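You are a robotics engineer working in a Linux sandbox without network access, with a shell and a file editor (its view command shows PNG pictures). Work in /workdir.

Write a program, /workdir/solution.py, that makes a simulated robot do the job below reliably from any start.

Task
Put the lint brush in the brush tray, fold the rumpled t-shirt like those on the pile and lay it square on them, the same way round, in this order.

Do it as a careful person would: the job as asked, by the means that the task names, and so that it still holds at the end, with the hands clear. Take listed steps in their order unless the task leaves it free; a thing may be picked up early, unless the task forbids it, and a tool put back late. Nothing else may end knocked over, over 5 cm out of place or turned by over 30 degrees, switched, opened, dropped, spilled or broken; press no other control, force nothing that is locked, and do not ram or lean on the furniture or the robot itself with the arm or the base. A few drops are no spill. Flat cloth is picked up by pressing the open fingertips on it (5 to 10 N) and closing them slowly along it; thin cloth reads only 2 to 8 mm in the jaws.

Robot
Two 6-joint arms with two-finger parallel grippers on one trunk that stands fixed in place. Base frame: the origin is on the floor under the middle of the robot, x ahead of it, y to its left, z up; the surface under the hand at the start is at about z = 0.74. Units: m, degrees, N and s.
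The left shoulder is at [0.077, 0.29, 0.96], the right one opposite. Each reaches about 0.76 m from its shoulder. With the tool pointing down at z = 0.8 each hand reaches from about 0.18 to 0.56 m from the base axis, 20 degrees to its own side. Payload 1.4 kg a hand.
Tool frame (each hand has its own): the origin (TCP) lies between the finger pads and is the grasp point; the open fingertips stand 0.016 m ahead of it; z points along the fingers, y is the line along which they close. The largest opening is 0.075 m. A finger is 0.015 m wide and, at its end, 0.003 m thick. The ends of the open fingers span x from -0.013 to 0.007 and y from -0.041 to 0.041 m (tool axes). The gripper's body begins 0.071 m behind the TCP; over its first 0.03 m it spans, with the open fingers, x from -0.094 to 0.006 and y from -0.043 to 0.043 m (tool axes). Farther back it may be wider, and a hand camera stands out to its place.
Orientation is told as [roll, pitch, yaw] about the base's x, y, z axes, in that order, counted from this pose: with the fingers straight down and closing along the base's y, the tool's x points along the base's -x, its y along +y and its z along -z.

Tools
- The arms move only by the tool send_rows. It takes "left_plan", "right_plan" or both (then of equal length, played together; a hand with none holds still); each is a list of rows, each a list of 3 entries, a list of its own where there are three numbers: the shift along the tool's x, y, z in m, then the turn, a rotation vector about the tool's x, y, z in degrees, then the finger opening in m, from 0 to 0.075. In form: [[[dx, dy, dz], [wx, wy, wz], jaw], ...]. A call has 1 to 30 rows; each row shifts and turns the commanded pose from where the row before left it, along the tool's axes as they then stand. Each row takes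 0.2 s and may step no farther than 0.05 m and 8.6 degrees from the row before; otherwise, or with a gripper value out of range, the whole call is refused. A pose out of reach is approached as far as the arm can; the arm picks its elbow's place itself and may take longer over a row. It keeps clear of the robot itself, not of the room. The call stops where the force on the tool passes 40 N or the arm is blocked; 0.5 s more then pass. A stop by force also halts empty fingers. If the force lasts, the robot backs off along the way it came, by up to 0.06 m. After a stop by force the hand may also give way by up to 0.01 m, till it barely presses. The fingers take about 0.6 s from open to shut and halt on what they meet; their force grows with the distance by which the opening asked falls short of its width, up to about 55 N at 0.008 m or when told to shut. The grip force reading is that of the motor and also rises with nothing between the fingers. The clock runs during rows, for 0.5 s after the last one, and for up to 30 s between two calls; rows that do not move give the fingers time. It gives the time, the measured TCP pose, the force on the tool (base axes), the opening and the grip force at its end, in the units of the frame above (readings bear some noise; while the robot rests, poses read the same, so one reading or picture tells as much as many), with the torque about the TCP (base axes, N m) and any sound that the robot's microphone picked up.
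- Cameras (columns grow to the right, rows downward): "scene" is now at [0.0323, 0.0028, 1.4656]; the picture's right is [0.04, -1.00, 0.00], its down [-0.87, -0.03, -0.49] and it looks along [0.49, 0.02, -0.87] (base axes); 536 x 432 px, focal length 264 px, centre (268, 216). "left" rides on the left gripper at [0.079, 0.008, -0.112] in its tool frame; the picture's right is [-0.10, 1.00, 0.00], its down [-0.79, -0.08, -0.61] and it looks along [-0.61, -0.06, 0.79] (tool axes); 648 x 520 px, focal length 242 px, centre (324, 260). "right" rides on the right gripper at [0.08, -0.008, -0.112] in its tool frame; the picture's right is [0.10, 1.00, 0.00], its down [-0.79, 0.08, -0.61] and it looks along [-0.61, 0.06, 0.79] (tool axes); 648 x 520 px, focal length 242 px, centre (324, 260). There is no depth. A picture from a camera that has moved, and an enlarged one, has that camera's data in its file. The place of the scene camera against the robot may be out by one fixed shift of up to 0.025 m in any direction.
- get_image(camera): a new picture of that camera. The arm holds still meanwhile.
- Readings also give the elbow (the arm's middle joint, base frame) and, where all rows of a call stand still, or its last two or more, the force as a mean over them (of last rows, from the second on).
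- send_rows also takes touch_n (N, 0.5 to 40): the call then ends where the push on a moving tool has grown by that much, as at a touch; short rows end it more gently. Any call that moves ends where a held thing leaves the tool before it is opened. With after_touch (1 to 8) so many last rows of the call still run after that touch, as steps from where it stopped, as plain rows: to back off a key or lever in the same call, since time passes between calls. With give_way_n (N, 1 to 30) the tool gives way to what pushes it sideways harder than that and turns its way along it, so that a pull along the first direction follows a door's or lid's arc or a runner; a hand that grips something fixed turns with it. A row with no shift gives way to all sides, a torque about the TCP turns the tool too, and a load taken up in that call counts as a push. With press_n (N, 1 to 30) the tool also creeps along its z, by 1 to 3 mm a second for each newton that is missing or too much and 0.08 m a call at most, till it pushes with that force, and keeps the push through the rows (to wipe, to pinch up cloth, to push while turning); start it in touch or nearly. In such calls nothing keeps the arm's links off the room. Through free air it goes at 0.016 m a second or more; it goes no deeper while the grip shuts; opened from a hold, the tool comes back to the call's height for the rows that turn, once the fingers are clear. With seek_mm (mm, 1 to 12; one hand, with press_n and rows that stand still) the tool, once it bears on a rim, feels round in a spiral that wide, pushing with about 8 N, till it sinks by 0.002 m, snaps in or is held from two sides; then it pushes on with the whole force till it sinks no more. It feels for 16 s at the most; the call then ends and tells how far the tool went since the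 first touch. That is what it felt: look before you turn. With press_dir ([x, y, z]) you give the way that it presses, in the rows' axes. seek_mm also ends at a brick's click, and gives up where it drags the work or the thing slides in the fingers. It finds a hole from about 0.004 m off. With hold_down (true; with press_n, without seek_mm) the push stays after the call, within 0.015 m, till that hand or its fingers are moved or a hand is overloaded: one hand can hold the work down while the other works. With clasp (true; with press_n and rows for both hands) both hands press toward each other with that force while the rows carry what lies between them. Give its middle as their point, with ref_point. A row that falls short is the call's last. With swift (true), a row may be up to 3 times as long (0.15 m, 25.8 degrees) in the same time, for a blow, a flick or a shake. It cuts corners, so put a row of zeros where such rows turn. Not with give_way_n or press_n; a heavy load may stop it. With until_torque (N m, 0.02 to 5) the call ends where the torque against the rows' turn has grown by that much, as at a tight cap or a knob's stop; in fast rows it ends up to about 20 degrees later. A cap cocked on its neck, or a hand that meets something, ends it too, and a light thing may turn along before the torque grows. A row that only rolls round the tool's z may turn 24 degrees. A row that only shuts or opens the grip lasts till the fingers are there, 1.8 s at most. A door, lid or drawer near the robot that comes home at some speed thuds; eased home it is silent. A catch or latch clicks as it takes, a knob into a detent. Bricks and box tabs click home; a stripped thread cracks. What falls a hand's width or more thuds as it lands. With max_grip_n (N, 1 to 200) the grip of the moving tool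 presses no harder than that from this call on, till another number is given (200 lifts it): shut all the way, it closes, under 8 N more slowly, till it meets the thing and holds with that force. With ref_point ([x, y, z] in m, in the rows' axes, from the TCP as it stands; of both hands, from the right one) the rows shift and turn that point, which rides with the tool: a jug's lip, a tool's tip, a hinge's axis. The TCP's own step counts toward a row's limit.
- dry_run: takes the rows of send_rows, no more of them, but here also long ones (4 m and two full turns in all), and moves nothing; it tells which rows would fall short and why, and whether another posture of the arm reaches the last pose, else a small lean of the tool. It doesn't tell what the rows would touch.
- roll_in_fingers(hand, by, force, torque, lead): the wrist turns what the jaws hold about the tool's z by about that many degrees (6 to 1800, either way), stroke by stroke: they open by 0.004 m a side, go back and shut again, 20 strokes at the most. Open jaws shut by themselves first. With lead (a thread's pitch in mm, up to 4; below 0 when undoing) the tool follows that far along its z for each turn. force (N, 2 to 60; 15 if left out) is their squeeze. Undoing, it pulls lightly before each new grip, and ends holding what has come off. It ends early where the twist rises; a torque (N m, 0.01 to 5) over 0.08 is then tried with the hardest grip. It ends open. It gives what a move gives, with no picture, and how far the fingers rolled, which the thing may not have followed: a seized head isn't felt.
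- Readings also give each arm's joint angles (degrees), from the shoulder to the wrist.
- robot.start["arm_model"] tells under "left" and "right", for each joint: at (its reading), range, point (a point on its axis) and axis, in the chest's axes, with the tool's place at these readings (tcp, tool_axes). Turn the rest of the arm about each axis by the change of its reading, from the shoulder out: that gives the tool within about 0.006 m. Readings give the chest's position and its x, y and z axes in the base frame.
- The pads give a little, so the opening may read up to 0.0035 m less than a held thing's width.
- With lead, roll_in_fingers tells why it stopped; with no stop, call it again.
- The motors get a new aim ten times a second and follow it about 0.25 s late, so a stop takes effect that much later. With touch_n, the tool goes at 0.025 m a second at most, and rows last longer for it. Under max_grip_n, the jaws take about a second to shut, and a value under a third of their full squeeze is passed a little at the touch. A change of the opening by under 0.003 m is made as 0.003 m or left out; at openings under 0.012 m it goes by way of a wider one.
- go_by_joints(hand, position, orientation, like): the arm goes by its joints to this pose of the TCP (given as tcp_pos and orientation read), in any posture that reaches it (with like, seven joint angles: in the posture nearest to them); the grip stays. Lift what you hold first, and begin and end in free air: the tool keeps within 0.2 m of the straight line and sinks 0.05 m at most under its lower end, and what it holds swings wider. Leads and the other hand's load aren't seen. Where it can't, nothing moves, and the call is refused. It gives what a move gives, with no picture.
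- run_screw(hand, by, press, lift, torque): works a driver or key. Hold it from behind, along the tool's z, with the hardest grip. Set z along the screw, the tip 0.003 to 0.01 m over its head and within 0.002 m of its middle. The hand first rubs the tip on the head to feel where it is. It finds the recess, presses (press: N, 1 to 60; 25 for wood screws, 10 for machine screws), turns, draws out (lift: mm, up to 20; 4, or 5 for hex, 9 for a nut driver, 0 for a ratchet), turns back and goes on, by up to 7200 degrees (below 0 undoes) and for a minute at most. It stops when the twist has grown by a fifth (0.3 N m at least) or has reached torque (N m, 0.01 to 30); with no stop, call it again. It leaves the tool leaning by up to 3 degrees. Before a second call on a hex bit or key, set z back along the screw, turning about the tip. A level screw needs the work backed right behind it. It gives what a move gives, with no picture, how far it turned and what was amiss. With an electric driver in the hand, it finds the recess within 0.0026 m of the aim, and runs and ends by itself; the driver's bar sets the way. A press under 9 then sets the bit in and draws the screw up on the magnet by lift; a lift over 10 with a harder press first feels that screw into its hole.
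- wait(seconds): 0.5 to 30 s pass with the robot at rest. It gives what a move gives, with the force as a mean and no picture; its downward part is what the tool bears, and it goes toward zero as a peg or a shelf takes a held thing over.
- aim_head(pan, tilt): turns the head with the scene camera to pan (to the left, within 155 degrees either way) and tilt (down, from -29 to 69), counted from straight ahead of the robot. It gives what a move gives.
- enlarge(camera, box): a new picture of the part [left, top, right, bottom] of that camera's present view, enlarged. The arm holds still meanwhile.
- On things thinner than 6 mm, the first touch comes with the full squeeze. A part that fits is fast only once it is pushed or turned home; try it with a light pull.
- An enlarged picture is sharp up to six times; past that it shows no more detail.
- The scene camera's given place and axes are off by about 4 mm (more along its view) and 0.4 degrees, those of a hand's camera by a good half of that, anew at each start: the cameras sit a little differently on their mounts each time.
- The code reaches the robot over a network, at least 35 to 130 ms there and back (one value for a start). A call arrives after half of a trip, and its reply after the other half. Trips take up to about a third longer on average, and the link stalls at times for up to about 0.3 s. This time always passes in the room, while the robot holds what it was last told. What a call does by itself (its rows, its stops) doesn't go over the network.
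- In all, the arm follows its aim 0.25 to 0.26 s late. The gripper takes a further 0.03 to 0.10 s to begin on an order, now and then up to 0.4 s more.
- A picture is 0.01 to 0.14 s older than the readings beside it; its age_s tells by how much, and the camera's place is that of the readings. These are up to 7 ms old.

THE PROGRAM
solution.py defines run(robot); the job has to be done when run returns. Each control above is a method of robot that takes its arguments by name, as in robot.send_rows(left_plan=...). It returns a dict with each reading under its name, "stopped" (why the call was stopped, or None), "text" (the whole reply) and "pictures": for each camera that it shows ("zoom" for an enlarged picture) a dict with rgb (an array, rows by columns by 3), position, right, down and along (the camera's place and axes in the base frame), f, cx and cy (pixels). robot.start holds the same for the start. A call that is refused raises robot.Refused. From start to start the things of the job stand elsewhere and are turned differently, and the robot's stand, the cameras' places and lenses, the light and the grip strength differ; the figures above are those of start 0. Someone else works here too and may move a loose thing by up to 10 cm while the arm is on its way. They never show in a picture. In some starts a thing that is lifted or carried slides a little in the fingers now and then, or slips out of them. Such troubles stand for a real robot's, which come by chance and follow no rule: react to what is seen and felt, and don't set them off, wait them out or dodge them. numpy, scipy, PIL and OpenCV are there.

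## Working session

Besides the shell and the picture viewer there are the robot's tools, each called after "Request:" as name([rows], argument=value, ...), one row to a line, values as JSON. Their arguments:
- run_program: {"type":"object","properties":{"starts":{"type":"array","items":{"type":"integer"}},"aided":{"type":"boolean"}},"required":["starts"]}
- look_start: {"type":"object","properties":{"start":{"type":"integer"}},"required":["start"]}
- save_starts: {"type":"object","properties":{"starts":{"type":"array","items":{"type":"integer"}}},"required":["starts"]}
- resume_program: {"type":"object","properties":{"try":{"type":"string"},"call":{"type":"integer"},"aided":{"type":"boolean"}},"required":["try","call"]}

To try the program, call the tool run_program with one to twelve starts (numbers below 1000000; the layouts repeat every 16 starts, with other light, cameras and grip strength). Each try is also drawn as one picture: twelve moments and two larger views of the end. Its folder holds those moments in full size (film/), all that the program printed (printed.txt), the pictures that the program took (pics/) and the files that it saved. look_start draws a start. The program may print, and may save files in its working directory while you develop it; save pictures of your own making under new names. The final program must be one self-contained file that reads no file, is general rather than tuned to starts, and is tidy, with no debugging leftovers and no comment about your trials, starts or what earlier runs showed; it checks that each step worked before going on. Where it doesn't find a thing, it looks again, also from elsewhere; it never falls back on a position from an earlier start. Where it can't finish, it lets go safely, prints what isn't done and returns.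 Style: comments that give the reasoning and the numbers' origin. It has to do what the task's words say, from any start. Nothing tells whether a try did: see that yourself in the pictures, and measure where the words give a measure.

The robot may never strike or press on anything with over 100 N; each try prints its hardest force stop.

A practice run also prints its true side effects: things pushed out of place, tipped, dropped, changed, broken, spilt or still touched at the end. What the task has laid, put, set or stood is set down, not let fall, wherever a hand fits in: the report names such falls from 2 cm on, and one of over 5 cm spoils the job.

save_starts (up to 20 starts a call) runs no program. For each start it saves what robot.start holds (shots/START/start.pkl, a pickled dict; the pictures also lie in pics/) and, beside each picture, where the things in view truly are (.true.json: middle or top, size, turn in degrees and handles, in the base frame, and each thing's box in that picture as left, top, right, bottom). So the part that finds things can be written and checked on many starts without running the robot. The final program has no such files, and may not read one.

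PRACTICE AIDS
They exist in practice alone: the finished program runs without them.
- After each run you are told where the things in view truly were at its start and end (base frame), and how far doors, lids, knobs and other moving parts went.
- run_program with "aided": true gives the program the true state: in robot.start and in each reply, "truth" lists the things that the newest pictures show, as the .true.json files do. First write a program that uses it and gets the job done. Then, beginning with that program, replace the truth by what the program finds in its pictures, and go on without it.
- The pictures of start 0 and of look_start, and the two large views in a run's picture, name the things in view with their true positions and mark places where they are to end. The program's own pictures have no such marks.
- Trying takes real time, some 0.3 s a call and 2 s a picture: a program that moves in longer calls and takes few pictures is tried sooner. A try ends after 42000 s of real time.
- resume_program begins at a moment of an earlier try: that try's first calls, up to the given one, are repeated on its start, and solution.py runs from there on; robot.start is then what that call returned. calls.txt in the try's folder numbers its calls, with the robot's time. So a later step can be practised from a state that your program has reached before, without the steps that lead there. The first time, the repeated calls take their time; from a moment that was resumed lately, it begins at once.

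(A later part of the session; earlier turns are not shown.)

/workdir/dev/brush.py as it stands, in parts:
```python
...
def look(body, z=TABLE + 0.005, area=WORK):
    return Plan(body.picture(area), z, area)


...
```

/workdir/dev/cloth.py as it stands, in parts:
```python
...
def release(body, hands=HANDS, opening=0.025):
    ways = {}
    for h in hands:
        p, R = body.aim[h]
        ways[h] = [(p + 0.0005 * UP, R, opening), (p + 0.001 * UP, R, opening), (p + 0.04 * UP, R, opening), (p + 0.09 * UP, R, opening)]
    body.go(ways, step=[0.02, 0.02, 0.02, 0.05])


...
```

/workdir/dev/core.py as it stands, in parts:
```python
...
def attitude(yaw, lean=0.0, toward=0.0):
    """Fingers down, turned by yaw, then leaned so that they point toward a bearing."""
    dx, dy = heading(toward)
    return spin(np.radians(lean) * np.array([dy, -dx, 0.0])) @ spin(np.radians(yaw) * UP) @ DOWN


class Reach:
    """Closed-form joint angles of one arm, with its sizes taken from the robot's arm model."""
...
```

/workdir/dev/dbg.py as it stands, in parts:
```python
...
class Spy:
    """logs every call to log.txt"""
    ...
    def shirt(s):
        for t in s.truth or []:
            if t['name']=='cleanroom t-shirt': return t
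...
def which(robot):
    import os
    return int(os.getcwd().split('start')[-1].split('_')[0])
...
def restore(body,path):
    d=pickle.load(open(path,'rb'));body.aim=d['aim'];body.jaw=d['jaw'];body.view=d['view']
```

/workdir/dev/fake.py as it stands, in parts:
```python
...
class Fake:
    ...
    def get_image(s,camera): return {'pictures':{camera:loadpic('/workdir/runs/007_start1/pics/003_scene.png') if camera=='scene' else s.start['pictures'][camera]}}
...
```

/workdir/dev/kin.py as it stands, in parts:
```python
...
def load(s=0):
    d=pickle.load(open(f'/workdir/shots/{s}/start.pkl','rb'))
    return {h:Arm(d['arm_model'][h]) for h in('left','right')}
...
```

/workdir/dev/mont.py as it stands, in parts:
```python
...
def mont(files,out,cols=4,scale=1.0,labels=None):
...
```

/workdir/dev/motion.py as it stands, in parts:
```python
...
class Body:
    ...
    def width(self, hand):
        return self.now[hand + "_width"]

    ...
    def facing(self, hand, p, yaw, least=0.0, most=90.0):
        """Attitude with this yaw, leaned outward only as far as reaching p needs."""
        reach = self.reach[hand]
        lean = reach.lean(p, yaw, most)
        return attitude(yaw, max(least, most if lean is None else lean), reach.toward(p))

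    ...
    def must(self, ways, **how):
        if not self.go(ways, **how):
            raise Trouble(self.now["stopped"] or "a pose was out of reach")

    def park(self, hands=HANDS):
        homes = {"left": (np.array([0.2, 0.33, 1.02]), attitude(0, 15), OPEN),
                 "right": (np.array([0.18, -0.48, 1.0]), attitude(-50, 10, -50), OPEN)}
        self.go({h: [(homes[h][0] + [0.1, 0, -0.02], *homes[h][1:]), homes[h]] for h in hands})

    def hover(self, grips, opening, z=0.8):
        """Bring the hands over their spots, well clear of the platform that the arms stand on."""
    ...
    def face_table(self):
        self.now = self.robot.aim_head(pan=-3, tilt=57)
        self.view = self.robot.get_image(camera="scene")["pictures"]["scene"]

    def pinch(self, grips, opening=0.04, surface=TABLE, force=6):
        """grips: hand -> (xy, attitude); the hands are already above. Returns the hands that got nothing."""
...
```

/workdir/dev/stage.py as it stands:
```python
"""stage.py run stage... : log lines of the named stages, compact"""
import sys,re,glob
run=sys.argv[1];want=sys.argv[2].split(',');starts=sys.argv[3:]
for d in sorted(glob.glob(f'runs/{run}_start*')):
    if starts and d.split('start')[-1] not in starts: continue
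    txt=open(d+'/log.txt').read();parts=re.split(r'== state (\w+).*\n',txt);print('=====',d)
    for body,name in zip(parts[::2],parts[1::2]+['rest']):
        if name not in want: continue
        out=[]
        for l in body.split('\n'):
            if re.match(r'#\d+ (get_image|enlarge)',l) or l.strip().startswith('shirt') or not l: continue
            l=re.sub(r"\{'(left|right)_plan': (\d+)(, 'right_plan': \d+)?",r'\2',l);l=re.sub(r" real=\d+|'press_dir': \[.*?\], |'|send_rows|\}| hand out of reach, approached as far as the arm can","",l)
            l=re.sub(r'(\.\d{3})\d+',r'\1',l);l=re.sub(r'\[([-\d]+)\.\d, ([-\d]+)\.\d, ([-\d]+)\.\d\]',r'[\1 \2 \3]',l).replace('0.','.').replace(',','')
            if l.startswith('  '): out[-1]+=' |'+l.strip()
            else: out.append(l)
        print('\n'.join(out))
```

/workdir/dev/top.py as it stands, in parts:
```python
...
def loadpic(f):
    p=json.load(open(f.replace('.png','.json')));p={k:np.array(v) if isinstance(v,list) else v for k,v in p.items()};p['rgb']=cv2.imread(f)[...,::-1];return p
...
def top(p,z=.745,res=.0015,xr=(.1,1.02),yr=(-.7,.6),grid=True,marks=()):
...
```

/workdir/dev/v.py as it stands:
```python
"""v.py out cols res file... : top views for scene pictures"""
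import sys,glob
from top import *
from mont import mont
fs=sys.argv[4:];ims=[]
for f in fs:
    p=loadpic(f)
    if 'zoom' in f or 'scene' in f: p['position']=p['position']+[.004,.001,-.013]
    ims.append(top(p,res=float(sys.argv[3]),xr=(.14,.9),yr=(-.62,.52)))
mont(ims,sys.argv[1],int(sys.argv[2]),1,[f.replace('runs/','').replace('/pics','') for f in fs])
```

View /workdir/runs/011_start2/film.png

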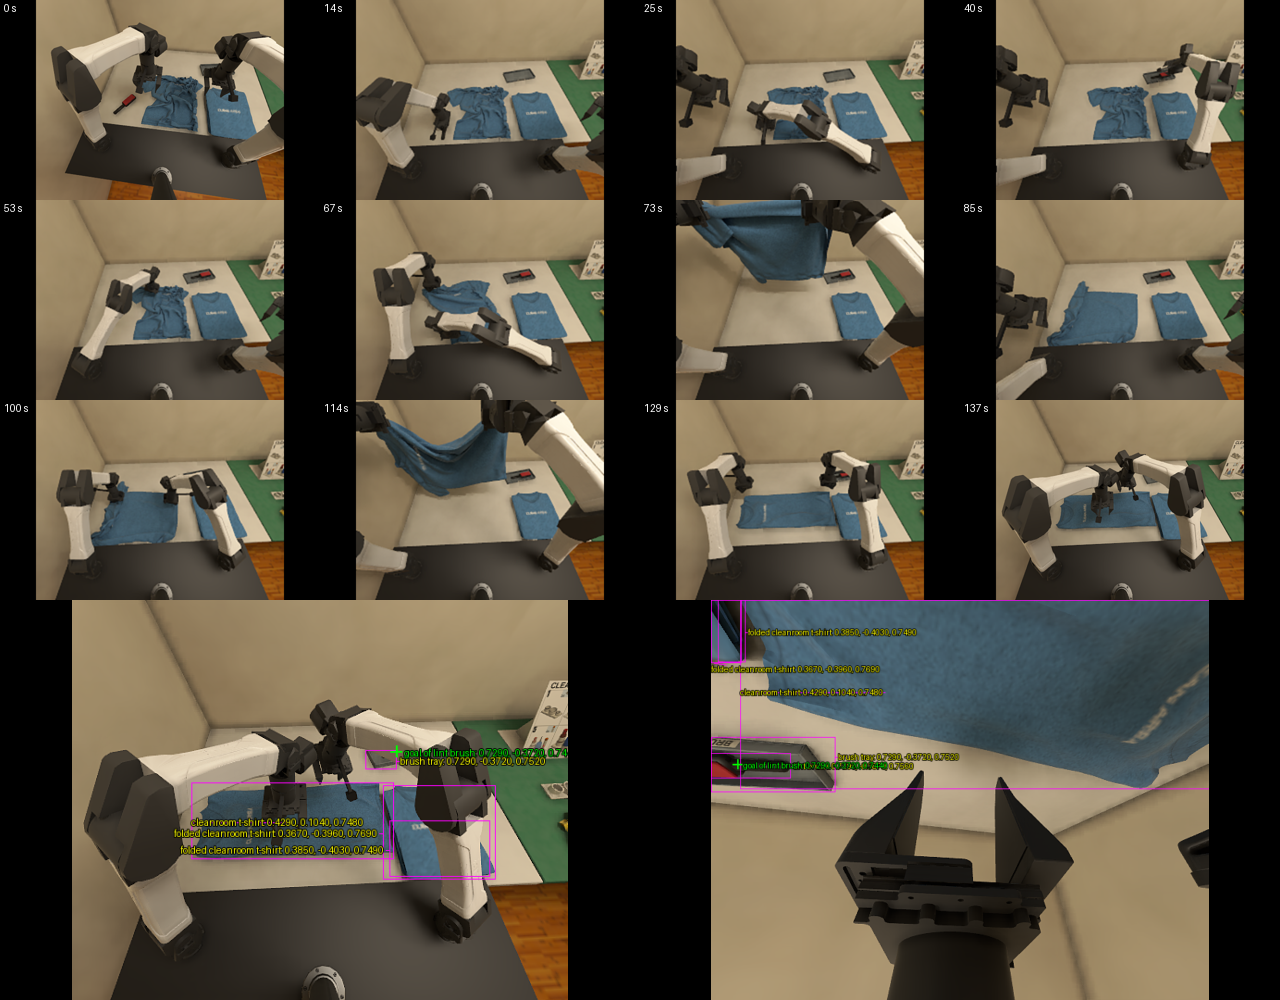

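```bash
cd /workdir; python3 dev/v.py view/a.png 1 0.001 runs/010_start2/pics/081_zoom.png; python3 dev/v.py view/b.png 1 0.001 runs/010_start2/pics/005_zoom.png; cat dev/top.py dev/mont.py
```

```text
import sys,json,cv2,numpy as np
def loadpic(f):
    p=json.load(open(f.replace('.png','.json')));p={k:np.array(v) if isinstance(v,list) else v for k,v in p.items()};p['rgb']=cv2.imread(f)[...,::-1];return p
def proj(p,X):
    d=np.asarray(X)-p['position'];z=d@p['along']
    return np.stack([p['cx']+p['f']*(d@p['right'])/z,p['cy']+p['f']*(d@p['down'])/z],-1)
def ray(p,u,v,z=.74):
    d=p['along']+p['right']*(u-p['cx'])/p['f']+p['down']*(v-p['cy'])/p['f']
    return p['position']+d*(z-p['position'][2])/d[2]
def top(p,z=.745,res=.0015,xr=(.1,1.02),yr=(-.7,.6),grid=True,marks=()):
    xs=np.arange(xr[1],xr[0],-res);ys=np.arange(yr[1],yr[0],-res)
    X=np.stack(np.broadcast_arrays(xs[:,None],ys[None],z),-1);uv=proj(p,X).astype(np.float32)
    im=cv2.remap(np.ascontiguousarray(p['rgb'][...,::-1]),uv[...,0]-.5,uv[...,1]-.5,cv2.INTER_CUBIC)
    if grid:
        for x in np.arange(np.ceil(xr[0]*10),xr[1]*10)/10:
            v=int((xr[1]-x)/res);cv2.putText(im,f'{x:.1f}',(0,v+4),0,.35,(0,0,255),1)
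            for y in np.arange(np.ceil(yr[0]*10),yr[1]*10)/10: cv2.circle(im,(int((yr[1]-y)/res),v),1,(0,0,255),-1)
        for y in np.arange(np.ceil(yr[0]*10),yr[1]*10)/10: cv2.putText(im,f'{y:.1f}',(int((yr[1]-y)/res)-10,im.shape[0]-4),0,.35,(0,0,255),1)
    for m in marks: cv2.drawMarker(im,(int((yr[1]-m[1])/res),int((xr[1]-m[0])/res)),(0,255,0),0,8)
    return im
if __name__=='__main__':
    from mont import mont
    mont([top(loadpic(f),res=float(sys.argv[3])) for f in sys.argv[4:]],sys.argv[1],int(sys.argv[2]),1,[f[-30:] for f in sys.argv[4:]])
import sys,cv2,numpy as np
def mont(files,out,cols=4,scale=1.0,labels=None):
    ims=[]
    for i,f in enumerate(files):
        im=cv2.imread(f) if isinstance(f,str) else f.copy()
        if scale!=1: im=cv2.resize(im,None,fx=scale,fy=scale,interpolation=cv2.INTER_AREA if scale<1 else cv2.INTER_CUBIC)
        lab=labels[i] if labels else (f[-28:] if isinstance(f,str) else str(i))
        cv2.putText(im,str(lab),(3,14),0,0.45,(0,0,0),3);cv2.putText(im,str(lab),(3,14),0,0.45,(0,255,255),1)
        ims.append(im)
    h=max(i.shape[0] for i in ims);w=max(i.shape[1] for i in ims)
    rows=(len(ims)+cols-1)//cols
    M=np.zeros((rows*h,cols*w,3),np.uint8)
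    for k,im in enumerate(ims):
        M[k//cols*h:k//cols*h+im.shape[0],k%cols*w:k%cols*w+im.shape[1]]=im
    cv2.imwrite(out,M)
if __name__=='__main__':
    mont(sys.argv[4:],sys.argv[1],int(sys.argv[2]),float(sys.argv[3]))
```

View /workdir/view/a.png

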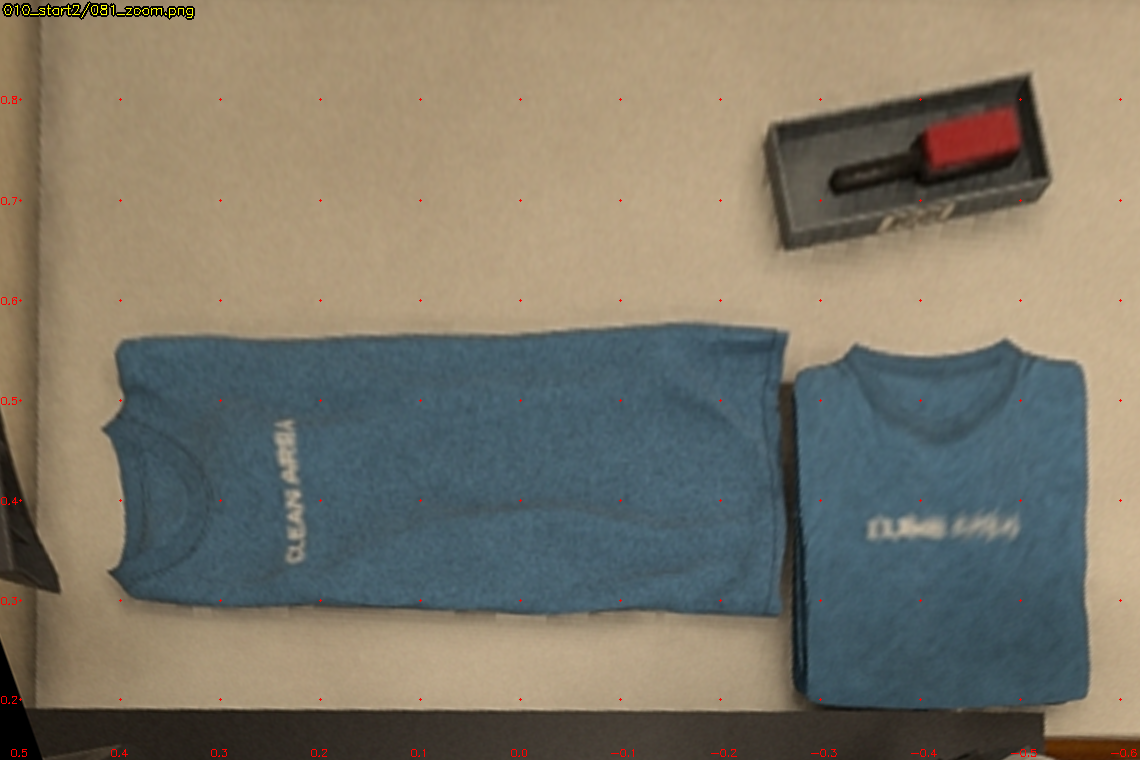

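View /workdir/view/b.png

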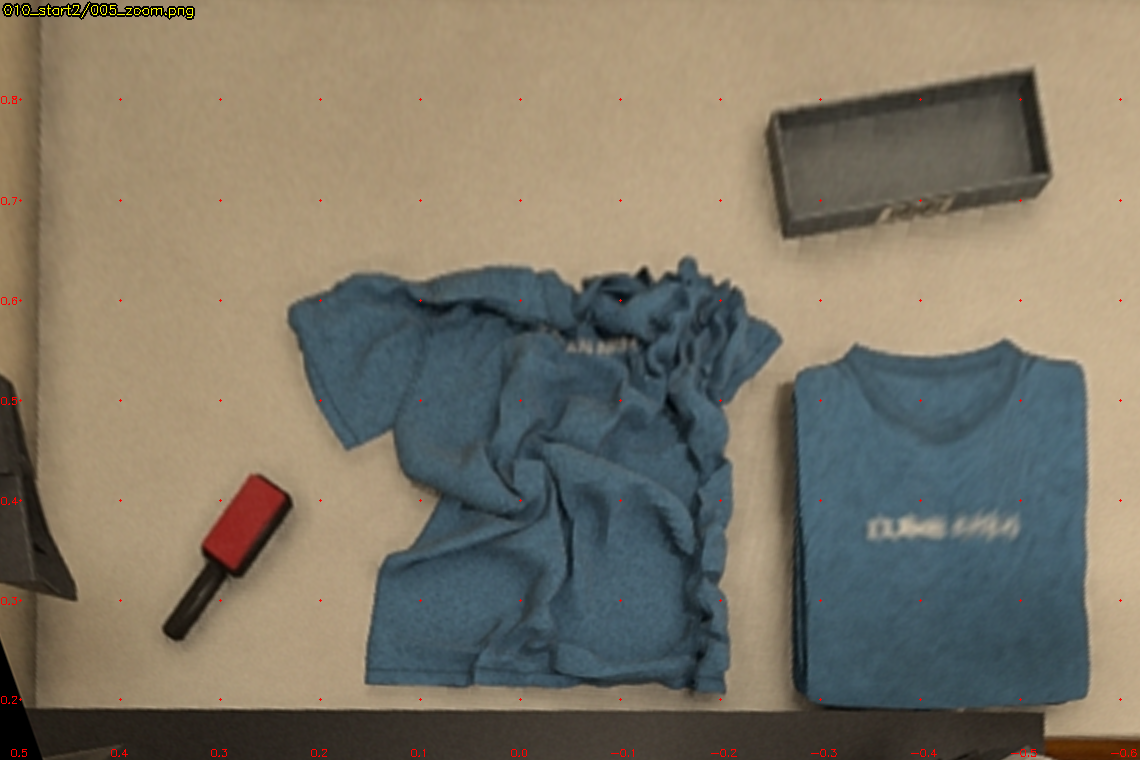

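```bash
cd /workdir; cat > solution.py <<'EOF'
import sys;sys.path.insert(0,'/workdir/dev')
from cloth import *
import dbg
def run(robot):
    robot=dbg.Spy(robot);b=Body(robot);dbg.restore(b,'/workdir/runs/010_start2/state_strip.pkl')
    def test(hand,xy,yaw,opening,force,watch,wyaw):
        other='left' if hand=='right' else 'right'
        g={hand:(np.array(xy),b.facing(hand,at(xy,.79),yaw))}
        b.hover(g,opening)
        b.go({other:[(at(watch,.92),attitude(wyaw,25,wyaw),OPEN),(at(watch,.8),attitude(wyaw,25,wyaw),OPEN)]})
        b.pinch(g,opening,force=force)
        p,R=b.aim[hand]
        b.go({hand:(at(xy,.86),None,None)})
        robot.get_image(camera=other);robot.get_image(camera='scene')
        print(xy,yaw,opening,force,b.width(hand),[c[2] for c in robot.shirt()['own_corners']])
        b.go({hand:(at(xy,.765),None,None)})
        release(b,[hand])
        b.go({other:(at(watch,.95),None,None)})
    test('left',(.335,.05),-90,.05,7,(.3,-.22),70)
    test('right',(.33,-.21),0,.04,7,(.25,.02),-60)
    test('right',(.555,-.17),90,.06,7,(.56,.1),-80)
    b.park();look(b)
EOF
```

```text
(no output)
```

Request:
resume_program(try="010_start2", call=61, aided=true)

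```text
start 2: the program ran to its end; ended at 198 s after 35 calls; force stops 0; side effects: none; picture: runs/012_start2/film.png
truly, at the start (base frame, m): lint brush middle [0.332, 0.304, 0.752], turned -35.0 degrees; brush tray top [0.738, -0.373, 0.744], turned -80.0 degrees; cleanroom t-shirt middle [0.451, -0.041, 0.754], its own corners (two of the hem, then the upper outer ends) [[0.212, 0.164, 0.742], [0.201, -0.19, 0.764], [0.577, -0.237, 0.743], [0.594, 0.231, 0.747]], the middle of its top edge [0.597, -0.049, 0.77], 44% lying open; folded cleanroom t-shirt middle [0.367, -0.396, 0.769], turned -89.0 degrees; folded cleanroom t-shirt middle [0.385, -0.403, 0.749], turned -91.0 degrees
truly, at the end (base frame, m): lint brush middle [0.729, -0.387, 0.756], turned -76.0 degrees; brush tray top [0.729, -0.372, 0.744], turned -79.0 degrees; cleanroom t-shirt middle [0.415, 0.095, 0.749], its own corners (two of the hem, then the upper outer ends) [[0.347, -0.242, 0.742], [0.524, -0.235, 0.742], [0.427, 0.268, 0.747], [0.507, 0.234, 0.741]], the middle of its top edge [0.383, 0.39, 0.742], 50% lying open; folded cleanroom t-shirt middle [0.367, -0.396, 0.769], turned -89.0 degrees; folded cleanroom t-shirt middle [0.385, -0.403, 0.749], turned -91.0 degrees
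(0.335, 0.05) -90 0.05 7 0.0059 [0.742, 0.741, 0.747, 0.741]
(0.33, -0.21) 0 0.04 7 0.0036 [0.742, 0.742, 0.747, 0.741]
(0.555, -0.17) 90 0.06 7 0.0 [0.742, 0.742, 0.747, 0.741]
```

```bash
cd /workdir; ls runs/012_start2/pics; python3 dev/mont.py view/a.png 2 1 $(ls runs/012_start2/pics/*_{left,right}.png | grep -v 000_ | sort); grep -A1 press_n runs/012_start2/log.txt | cut -c1-250
```

```text
091_right.json
091_right.png
092_scene.json
092_scene.png
104_left.json
104_left.png
105_scene.json
105_scene.png
116_left.json
116_left.png
117_scene.json
117_scene.png
122_zoom.json
122_zoom.png
#4 send_rows {'left_plan': 10, 'press_n': 7, 'press_dir': [0.0, 0.0, 1.0], 'max_grip_n': 35} t=147.8 real=63
      l [0.3382, 0.0446, 0.76] [1.1, -0.3, -89.8] F [-2.5, 0.7, 10.5] w 0.0059 g 37.5
--
#15 send_rows {'right_plan': 10, 'press_n': 7, 'press_dir': [0.0, 0.0, 1.0], 'max_grip_n': 35} t=166.9 real=166
      r [0.3325, -0.2094, 0.7586] [0.8, -0.3, 0.0] F [-0.1, 0.8, 10.7] w 0.0038 g 37.9
--
#26 send_rows {'right_plan': 10, 'press_n': 7, 'press_dir': [0.008869606685368278, 0.03375359162125931, 0.9993908270190958], 'max_grip_n': 35} t=186.5 real=275
      r [0.5562, -0.1737, 0.7573] [-2.6, 0.8, 90.2] F [-0.7, 0.6, 8.3] w 0.0 g 46.4
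```

View /workdir/view/a.png

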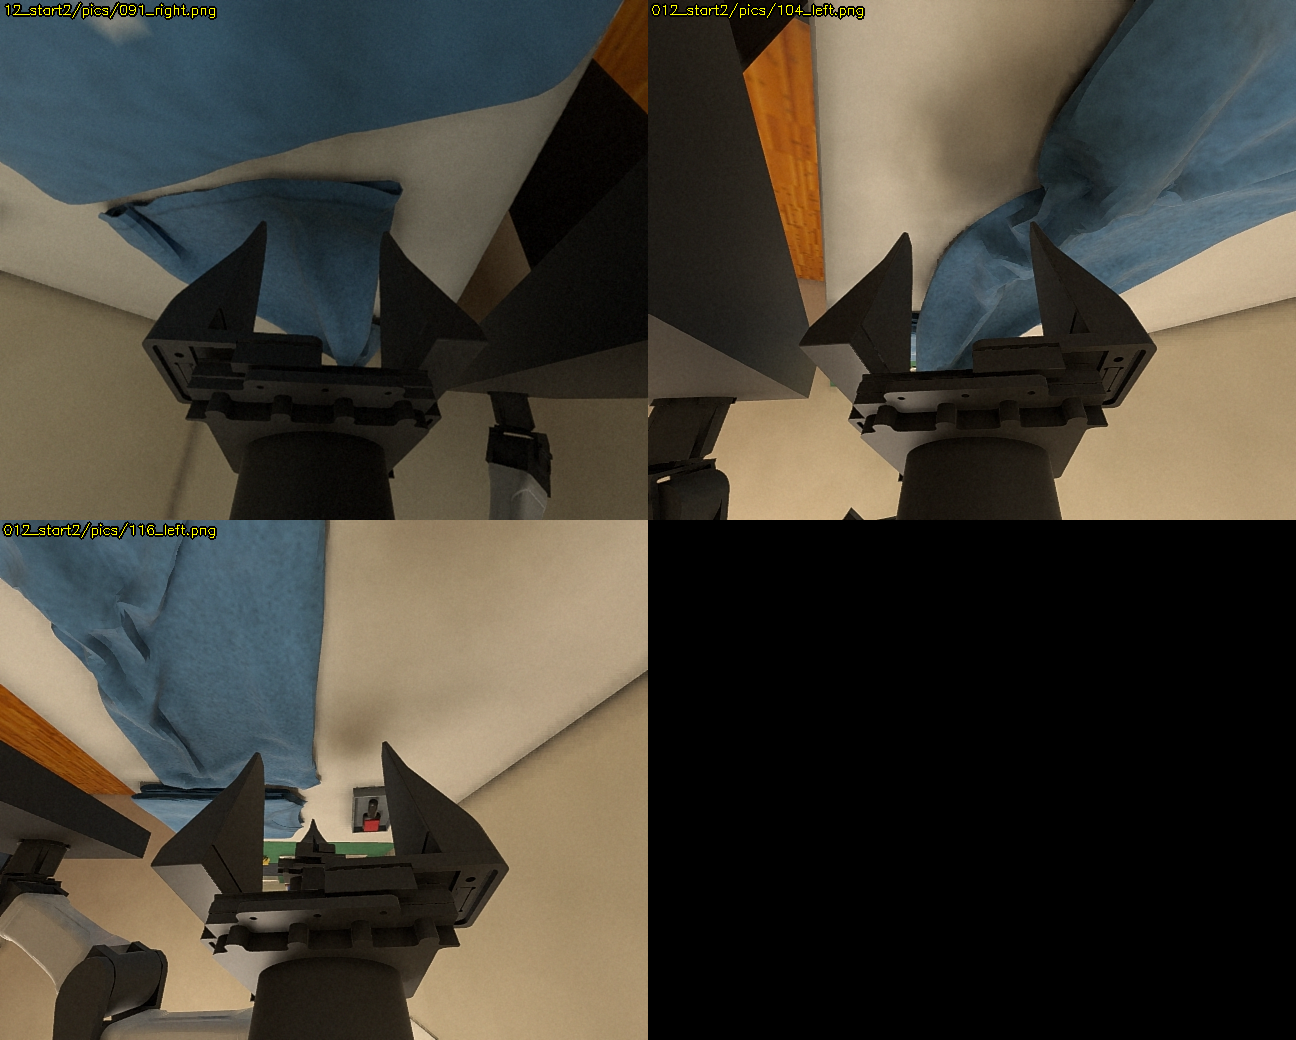

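```bash
cd /workdir; python3 - <<'EOF'
import cv2,sys
sys.path.insert(0,'dev')
from mont import mont
ims=[cv2.resize(cv2.imread(f'runs/012_start2/pics/{n}_scene.png')[170:330,130:420],None,fx=2,fy=2,interpolation=cv2.INTER_CUBIC) for n in('092','105','117')]
from top import *
p=loadpic('runs/012_start2/pics/122_zoom.png');ims.append(top(p,res=.0015,xr=(.17,.65),yr=(-.4,.47)))
mont(ims,'view/a.png',2)
EOF
```

```text
(no output)
```

View /workdir/view/a.png

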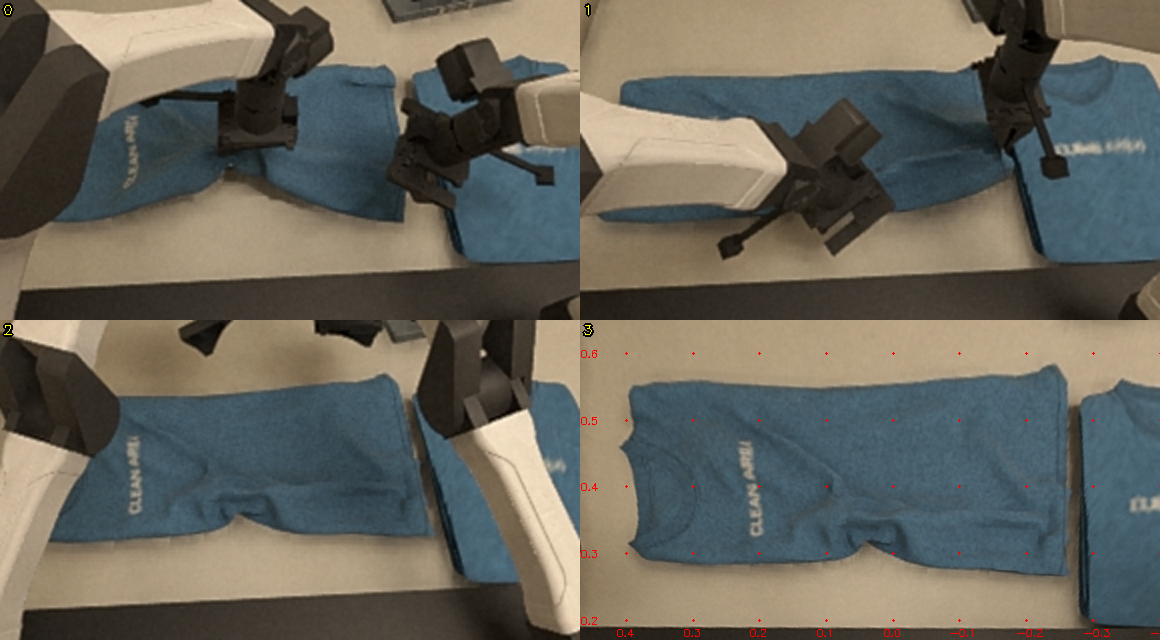

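```bash
cd /workdir; grep -n -A2 '^#5[4-9]\|^#6[01]' runs/010_start2/log.txt | cut -c1-170; python3 - <<'EOF'
import pickle,numpy as np
s=pickle.load(open('/workdir/shots/1/start.pkl','rb'))
m=s['arm_model']['left']
for k in m: print(k,np.round(np.array(m[k],float),3).tolist())
import sys;sys.path.insert(0,'dev')
from core import *
r=Reach(m,s['chest position']);print(r.base,r.shoulder,r.upper,r.fore,r.neck,r.tool,r.limit,r.bend0)
EOF
```

```text
126:#54 send_rows {'left_plan': 3, 'right_plan': 3} t=116.2 real=650
127-      l [0.5199, 0.3817, 1.2987] [75.1, -0.1, -90.4] F [2.9, -1.5, 1.8] w 0.003 g 37.8
128-      r [0.5173, -0.1849, 1.3028] [-75.7, 1.6, 90.6] F [3.1, 3.2, 5.0] w 0.0036 g 36.1
--
130:#55 send_rows {'left_plan': 3, 'right_plan': 3} t=117.5 real=658
131-      l [0.52, 0.3813, 1.2987] [75.1, -0.2, -90.6] F [2.7, -0.6, 1.4] w 0.003 g 37.2
132-      r [0.5189, -0.2171, 1.3022] [-75.4, 1.4, 90.9] F [6.7, 5.2, 7.9] w 0.0036 g 36.1
133:#56 get_image {'camera': 'scene'} t=None real=660
134-      shirt [[0.527, -0.236, 0.939], [0.535, -0.222, 1.237], [0.584, 0.309, 1.102], [0.549, 0.27, 0.792]] neck [0.541, 0.406, 1.134] open 0.14 top 1.304 {}
135:#57 send_rows {'left_plan': 15, 'right_plan': 15} t=121.2 real=688
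136-      l [0.2589, 0.3771, 1.0504] [18.6, -1.7, -90.8] F [1.4, -1.0, 3.7] w 0.0029 g 36.3
137-      r [0.2612, -0.2466, 1.0552] [-18.7, -0.6, 90.8] F [4.1, 1.8, 3.2] w 0.0036 g 36.1
138:#58 send_rows {'left_plan': 17, 'right_plan': 17} t=125.3 real=722
139-      l [0.5292, 0.3787, 0.7775] [0.2, -2.0, -90.2] F [-13.2, -0.9, 2.0] w 0.0027 g 36.6
140-      r [0.5284, -0.2487, 0.7799] [-0.7, -0.2, 90.5] F [-7.9, 0.9, 0.7] w 0.0036 g 36.0
141:#59 send_rows {'left_plan': 1, 'right_plan': 1} t=126.1 real=731
142-      l [0.5293, 0.3789, 0.7777] [0.2, -1.9, -90.2] F [-6.6, -1.0, 0.5] w 0.0027 g 36.0
143-      r [0.5313, -0.2434, 0.778] [-0.9, -0.3, 90.5] F [-7.4, -1.4, 1.5] w 0.0036 g 35.6
144:#60 send_rows {'left_plan': 5, 'right_plan': 5} t=128.5 real=755
145-      l [0.5291, 0.3814, 0.8566] [-0.7, -0.7, -90.3] F [-0.3, 0.8, -1.8] w 0.0247 g 0.1
146-      r [0.5285, -0.2451, 0.8571] [1.0, 0.7, 90.4] F [-12.3, -4.1, -2.8] w 0.0245 g 0.0
147:#61 send_rows {'left_plan': 21, 'right_plan': 21} t=133.3 real=761
148-      l [0.2041, 0.3312, 1.0339] [0.6, -15.3, -0.1] F [0.6, -2.0, 1.8] w 0.0724 g 0.1
149-      r [0.1825, -0.4861, 1.0165] [-1.1, -11.1, -50.1] F [2.6, -2.6, 2.8] w 0.0726 g 0.0
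at [41.95, 13.14, 0.0, 83.64, 83.01, 89.65, 41.9]
range [[-148.0, 173.0], [-88.0, 118.0], [0.0, 0.0], [2.0, 175.0], [-88.0, 88.0], [2.0, 178.0], [-118.0, 118.0]]
point [[0.06, 0.3, -0.041], [0.075, 0.287, 0.0], [0.075, 0.287, 0.0], [0.12, 0.246, 0.257], [0.306, 0.079, 0.288], [0.335, 0.053, 0.214], [0.306, 0.079, 0.178]]
axis [[0.0, 0.0, -1.0], [0.668, 0.744, 0.0], [0.0, 0.0, 0.0], [0.668, 0.744, 0.0], [0.668, 0.744, 0.0], [0.744, -0.668, 0.004], [0.001, 0.007, 1.0]]
slides [0.0, 0.0, 0.0, 0.0, 0.0, 0.0, 0.0]
tcp [0.262, 0.078, 0.048]
tool_axes [[-1.0, 0.001, 0.001], [0.001, 1.0, -0.007], [-0.001, -0.007, -1.0]]
[0.0601 0.3001] [0.02003921 0.96      ] 0.26400299240728303 0.25219480565626246 0.07404791908970555 [ 4.40287798e-02 -5.29666303e-06  1.66318597e-01] [[ -88.   88.]
 [   2.  178.]
 [-118.  118.]] -13.711406195483036
```

```bash
cd /workdir; python3 - <<'EOF'
import json,glob
for i in range(16):
    t=json.load(open(glob.glob(f'shots/{i}/pics/*scene*.true.json')[0]))['things'];print(i,t[0]['centre'],t[0]['yaw'],end=' | ')
EOF
cat > solution.py <<'EOF'
import sys;sys.path.insert(0,'/workdir/dev')
from cloth import *
import dbg
def run(robot):
    n=dbg.which(robot)//16;robot=dbg.Spy(robot);b=Body(robot);b.face_table()
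    lean,w,press=[(35,.04,3),(50,.04,3),(62,.06,3),(50,.04,0),(62,.06,0),(70,.075,0)][n]
    R=attitude(0,lean,-90);d=np.array([0,-1.,0]);edge=np.array([.27,.152,TABLE])
    low=R[:,1]*np.sign(-R[2,1])
    tcp=lambda tip,w:tip-TIP*R[:,2]-(w/2+.002)*low
    s=edge-.03*d
    b.must({'left':[(np.array([.29,.2,.95]),None,w),(tcp(s+.05*UP,w),R,w),(tcp(s+.012*UP,w),R,w)]})
    b.go({'left':(tcp(s-.004*UP,w),R,w)},step=.008,rest=1)
    robot.get_image(camera='left')
    o=dict(press_n=press,press_dir=(-R[2]).tolist()) if press else {}
    for k in range(2):
        b.go({'left':(b.aim['left'][0]+.035*d,R,w)},step=.008,**o)
        robot.get_image(camera='left')
    p=b.aim['left'][0]
    b.go({'left':[(p+.5*w*low*.6,R,0),(p+.5*w*low*.6,R,0),(p+.5*w*low*.6,R,0)]},step=.008,max_grip_n=35)
    robot.get_image(camera='left')
    b.go({'left':(p+.08*UP,R,0)},step=.03)
    robot.get_image(camera='left');robot.get_image(camera='scene')
    print(n,lean,w,press,b.width('left'))
EOF
```

```text
0 [0.439, 0.333, 0.752] -24.0 | 1 [0.401, 0.337, 0.752] -8.0 | 2 [0.332, 0.304, 0.752] -35.0 | 3 [0.41, 0.292, 0.752] 5.0 | 4 [0.328, 0.245, 0.752] -20.0 | 5 [0.399, 0.276, 0.752] 18.0 | 6 [0.502, 0.333, 0.752] 4.0 | 7 [0.441, 0.303, 0.752] -21.0 | 8 [0.351, 0.264, 0.752] -6.0 | 9 [0.404, 0.315, 0.752] -45.0 | 10 [0.452, 0.317, 0.752] 6.0 | 11 [0.47, 0.322, 0.752] 12.0 | 12 [0.38, 0.317, 0.752] -44.0 | 13 [0.43, 0.331, 0.752] 23.0 | 14 [0.354, 0.29, 0.752] 6.0 | 15 [0.346, 0.245, 0.752] -34.0 | 
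```

Request:
run_program(starts=[6,22,38,54,70,86], aided=true)

```text
start 6: the program ran to its end; ended at 11 s after 14 calls; force stops 0; side effects: clean tee is still touched; picture: runs/013_start6/film.png
truly, at the start (base frame, m): lint brush middle [0.502, 0.333, 0.752], turned 4.0 degrees; brush tray top [0.71, -0.353, 0.744], turned -71.0 degrees; cleanroom t-shirt middle [0.451, -0.041, 0.754], its own corners (two of the hem, then the upper outer ends) [[0.212, 0.164, 0.742], [0.201, -0.19, 0.764], [0.577, -0.237, 0.743], [0.594, 0.231, 0.747]], the middle of its top edge [0.597, -0.049, 0.77], 44% lying open; folded cleanroom t-shirt middle [0.366, -0.396, 0.769], turned -89.0 degrees; folded cleanroom t-shirt middle [0.384, -0.403, 0.749], turned -92.0 degrees
truly, at the end (base frame, m): lint brush middle [0.502, 0.333, 0.752], turned 4.0 degrees; brush tray top [0.71, -0.353, 0.744], turned -71.0 degrees; cleanroom t-shirt middle [0.451, -0.04, 0.757], its own corners (two of the hem, then the upper outer ends) [[0.236, 0.128, 0.779], [0.201, -0.19, 0.764], [0.577, -0.237, 0.743], [0.594, 0.231, 0.747]], the middle of its top edge [0.597, -0.049, 0.77], 43% lying open; folded cleanroom t-shirt middle [0.366, -0.396, 0.769], turned -89.0 degrees; folded cleanroom t-shirt middle [0.384, -0.403, 0.749], turned -92.0 degrees
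0 35 0.04 3 0.0026

start 22: the program ran to its end; ended at 11 s after 14 calls; force stops 2, the hardest at 40 N; side effects: none; picture: runs/013_start22/film.png
truly, at the start (base frame, m): lint brush middle [0.502, 0.333, 0.752], turned 4.0 degrees; cleanroom t-shirt middle [0.451, -0.041, 0.754], its own corners (two of the hem, then the upper outer ends) [[0.212, 0.164, 0.742], [0.201, -0.19, 0.764], [0.577, -0.237, 0.743], [0.594, 0.231, 0.747]], the middle of its top edge [0.597, -0.049, 0.77], 44% lying open; folded cleanroom t-shirt middle [0.366, -0.396, 0.769], turned -89.0 degrees; folded cleanroom t-shirt middle [0.384, -0.403, 0.749], turned -92.0 degrees
truly, at the end (base frame, m): lint brush middle [0.502, 0.333, 0.752], turned 4.0 degrees; brush tray top [0.71, -0.353, 0.744], turned -71.0 degrees; cleanroom t-shirt middle [0.451, -0.041, 0.754], its own corners (two of the hem, then the upper outer ends) [[0.212, 0.164, 0.742], [0.201, -0.19, 0.764], [0.577, -0.237, 0.743], [0.594, 0.231, 0.747]], the middle of its top edge [0.597, -0.049, 0.77], 44% lying open; folded cleanroom t-shirt middle [0.366, -0.396, 0.769], turned -89.0 degrees; folded cleanroom t-shirt middle [0.384, -0.403, 0.749], turned -92.0 degrees
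1 50 0.04 3 0.0

start 38: the program ran to its end; ended at 13 s after 14 calls; force stops 2, the hardest at 40 N; side effects: clean tee is still touched; picture: runs/013_start38/film.png
truly, at the start (base frame, m): lint brush middle [0.502, 0.333, 0.752], turned 4.0 degrees; cleanroom t-shirt middle [0.451, -0.041, 0.754], its own corners (two of the hem, then the upper outer ends) [[0.212, 0.164, 0.742], [0.201, -0.19, 0.764], [0.577, -0.237, 0.743], [0.594, 0.231, 0.747]], the middle of its top edge [0.597, -0.049, 0.77], 44% lying open; folded cleanroom t-shirt middle [0.366, -0.396, 0.769], turned -89.0 degrees; folded cleanroom t-shirt middle [0.384, -0.403, 0.749], turned -92.0 degrees
truly, at the end (base frame, m): lint brush middle [0.502, 0.333, 0.752], turned 4.0 degrees; cleanroom t-shirt middle [0.45, -0.039, 0.757], its own corners (two of the hem, then the upper outer ends) [[0.247, 0.171, 0.831], [0.2, -0.19, 0.764], [0.577, -0.237, 0.743], [0.594, 0.231, 0.747]], the middle of its top edge [0.597, -0.049, 0.77], 45% lying open; folded cleanroom t-shirt middle [0.366, -0.396, 0.769], turned -89.0 degrees; folded cleanroom t-shirt middle [0.384, -0.403, 0.749], turned -92.0 degrees
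2 62 0.06 3 0.0024

start 54: the program ran to its end; ended at 12 s after 14 calls; force stops 1, the hardest at 40 N; side effects: clean tee is still touched; picture: runs/013_start54/film.png
truly, at the start (base frame, m): lint brush middle [0.502, 0.333, 0.752], turned 4.0 degrees; cleanroom t-shirt middle [0.451, -0.041, 0.754], its own corners (two of the hem, then the upper outer ends) [[0.212, 0.164, 0.742], [0.201, -0.19, 0.764], [0.577, -0.237, 0.743], [0.594, 0.231, 0.747]], the middle of its top edge [0.597, -0.049, 0.77], 44% lying open; folded cleanroom t-shirt middle [0.366, -0.396, 0.769], turned -89.0 degrees; folded cleanroom t-shirt middle [0.384, -0.403, 0.749], turned -92.0 degrees
truly, at the end (base frame, m): lint brush middle [0.502, 0.333, 0.752], turned 4.0 degrees; brush tray top [0.71, -0.353, 0.744], turned -71.0 degrees; cleanroom t-shirt middle [0.45, -0.039, 0.756], its own corners (two of the hem, then the upper outer ends) [[0.231, 0.169, 0.83], [0.201, -0.19, 0.764], [0.577, -0.237, 0.743], [0.594, 0.231, 0.747]], the middle of its top edge [0.597, -0.049, 0.77], 44% lying open; folded cleanroom t-shirt middle [0.366, -0.396, 0.769], turned -89.0 degrees; folded cleanroom t-shirt middle [0.384, -0.403, 0.749], turned -92.0 degrees
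3 50 0.04 0 0.0034

start 70: the program ran to its end; ended at 13 s after 14 calls; force stops 1, the hardest at 40 N; side effects: clean tee is still touched; picture: runs/013_start70/film.png
truly, at the start (base frame, m): lint brush middle [0.502, 0.333, 0.752], turned 4.0 degrees; brush tray top [0.71, -0.353, 0.744], turned -71.0 degrees; cleanroom t-shirt middle [0.451, -0.041, 0.754], its own corners (two of the hem, then the upper outer ends) [[0.212, 0.164, 0.742], [0.201, -0.19, 0.764], [0.577, -0.237, 0.743], [0.594, 0.231, 0.747]], the middle of its top edge [0.597, -0.049, 0.77], 44% lying open; folded cleanroom t-shirt middle [0.366, -0.396, 0.769], turned -89.0 degrees; folded cleanroom t-shirt middle [0.384, -0.403, 0.749], turned -92.0 degrees
truly, at the end (base frame, m): lint brush middle [0.502, 0.333, 0.752], turned 4.0 degrees; cleanroom t-shirt middle [0.45, -0.04, 0.757], its own corners (two of the hem, then the upper outer ends) [[0.237, 0.164, 0.838], [0.2, -0.19, 0.764], [0.577, -0.237, 0.743], [0.594, 0.231, 0.747]], the middle of its top edge [0.597, -0.049, 0.77], 44% lying open; folded cleanroom t-shirt middle [0.366, -0.396, 0.769], turned -89.0 degrees; folded cleanroom t-shirt middle [0.384, -0.403, 0.749], turned -92.0 degrees
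4 62 0.06 0 0.0034

start 86: the program ran to its end; ended at 14 s after 14 calls; force stops 0; side effects: clean tee is still touched; picture: runs/013_start86/film.png
truly, at the start (base frame, m): lint brush middle [0.502, 0.333, 0.752], turned 4.0 degrees; cleanroom t-shirt middle [0.451, -0.041, 0.754], its own corners (two of the hem, then the upper outer ends) [[0.212, 0.164, 0.742], [0.201, -0.19, 0.764], [0.577, -0.237, 0.743], [0.594, 0.231, 0.747]], the middle of its top edge [0.597, -0.049, 0.77], 44% lying open; folded cleanroom t-shirt middle [0.366, -0.396, 0.769], turned -89.0 degrees; folded cleanroom t-shirt middle [0.384, -0.403, 0.749], turned -92.0 degrees
truly, at the end (base frame, m): lint brush middle [0.502, 0.333, 0.752], turned 4.0 degrees; cleanroom t-shirt middle [0.45, -0.04, 0.758], its own corners (two of the hem, then the upper outer ends) [[0.261, 0.137, 0.812], [0.201, -0.19, 0.764], [0.577, -0.237, 0.743], [0.594, 0.231, 0.747]], the middle of its top edge [0.597, -0.049, 0.77], 44% lying open; folded cleanroom t-shirt middle [0.366, -0.396, 0.769], turned -89.0 degrees; folded cleanroom t-shirt middle [0.384, -0.403, 0.749], turned -92.0 degrees
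5 70 0.075 0 0.0031
```

```bash
cd /workdir; python3 - <<'EOF'
import cv2,sys,glob
sys.path.insert(0,'dev')
from mont import mont
ims=[];lab=[]
for s in (6,22,38,54,70,86):
    for f in sorted(glob.glob(f'runs/013_start{s}/pics/*_left.png'))[1:]:
        ims.append(cv2.imread(f)[130:390,190:460][::-1,::-1]);lab.append(f'{s} {f[-12:-9]}')
mont(ims,'view/a.png',5,.85,lab)
EOF
python3 dev/stage.py 013 rest 22 54 86
```

```text
===== runs/013_start22
#1 aim_head {pan: -3 tilt: 57 t=1.1
#3  11 t=4.1 |l [.271 .180 .778] [-49 -0 0] F [0 -1 3] w .039 g .0
#4  3 t=5.2 |l [.269 .179 .769] [-50 0 0] F [-2 1 7] w .039 g .1
#6  5 press_n: 3 press_dir: [4.690e-17 .766 .642] t=6.7 STOP stopped in row 5 (left hand): the force on the tool passed its limit at 40 N (the readings are from after the stop); the commanded pose is now the measured one |l [.273 .170 .770] [-49 1 2] F [0 0 1] w .039 g .0
#8  5 press_n: 3 press_dir: [4.690e-17 .766 .642] t=8.1 STOP stopped in row 4 (left hand): the force on the tool passed its limit at 40 N (the readings are from after the stop); the commanded pose is now the measured one |l [.277 .162 .770] [-49 1 3] F [-0 0 0] w .039 g .1
#10  4 max_grip_n: 35 t=9.5 |l [.277 .167 .762] [-50 -0 -0] F [-2 -1 4] w .005 g .0
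#12  3 t=1.7 |l [.275 .161 .846] [-50 0 -0] F [-0 -0 -3] w .0 g 16.4
===== runs/013_start54
#1 aim_head {pan: -3 tilt: 57 t=1.1
#3  12 t=4.2 |l [.272 .180 .782] [-49 0 -0] F [0 -0 1] w .04 g .0
#4  3 t=5.5 |l [.271 .179 .769] [-49 0 0] F [0 1 6] w .039 g .1
#6  5 t=7.0 STOP stopped in row 5 (left hand): the force on the tool passed its limit at 40 N (the readings are from after the stop); the commanded pose is now the measured one |l [.274 .171 .770] [-49 1 2] F [1 0 0] w .04 g .0
#8  5 t=8.7 |l [.276 .137 .771] [-49 -0 -0] F [1 2 0] w .04 g .1
#10  4 max_grip_n: 35 t=1.2 |l [.274 .142 .762] [-50 -0 0] F [0 0 3] w .005 g 2.0
#12  3 t=11.5 |l [.271 .136 .847] [-50 0 -0] F [0 0 -3] w .003 g 32.9
===== runs/013_start86
#1 aim_head {pan: -3 tilt: 57 t=1.2
#3  13 t=4.6 |l [.264 .184 .797] [-69 0 -0] F [-2 -2 3] w .075 g .0
#4  3 t=5.9 |l [.266 .183 .785] [-70 1 0] F [-2 -0 5] w .074 g .1
#6  5 t=7.8 |l [.274 .152 .786] [-71 0 1] F [0 2 5] w .074 g .1
#8  5 t=9.6 |l [.275 .116 .786] [-71 -0 0] F [1 10 4] w .074 g .0
#10  5 max_grip_n: 35 t=12.1 |l [.272 .122 .759] [-70 -0 0] F [2 3 1] w .006 g .1
#12  4 t=13.9 |l [.269 .114 .858] [-70 -0 -0] F [4 3 -5] w .003 g 32.8
```

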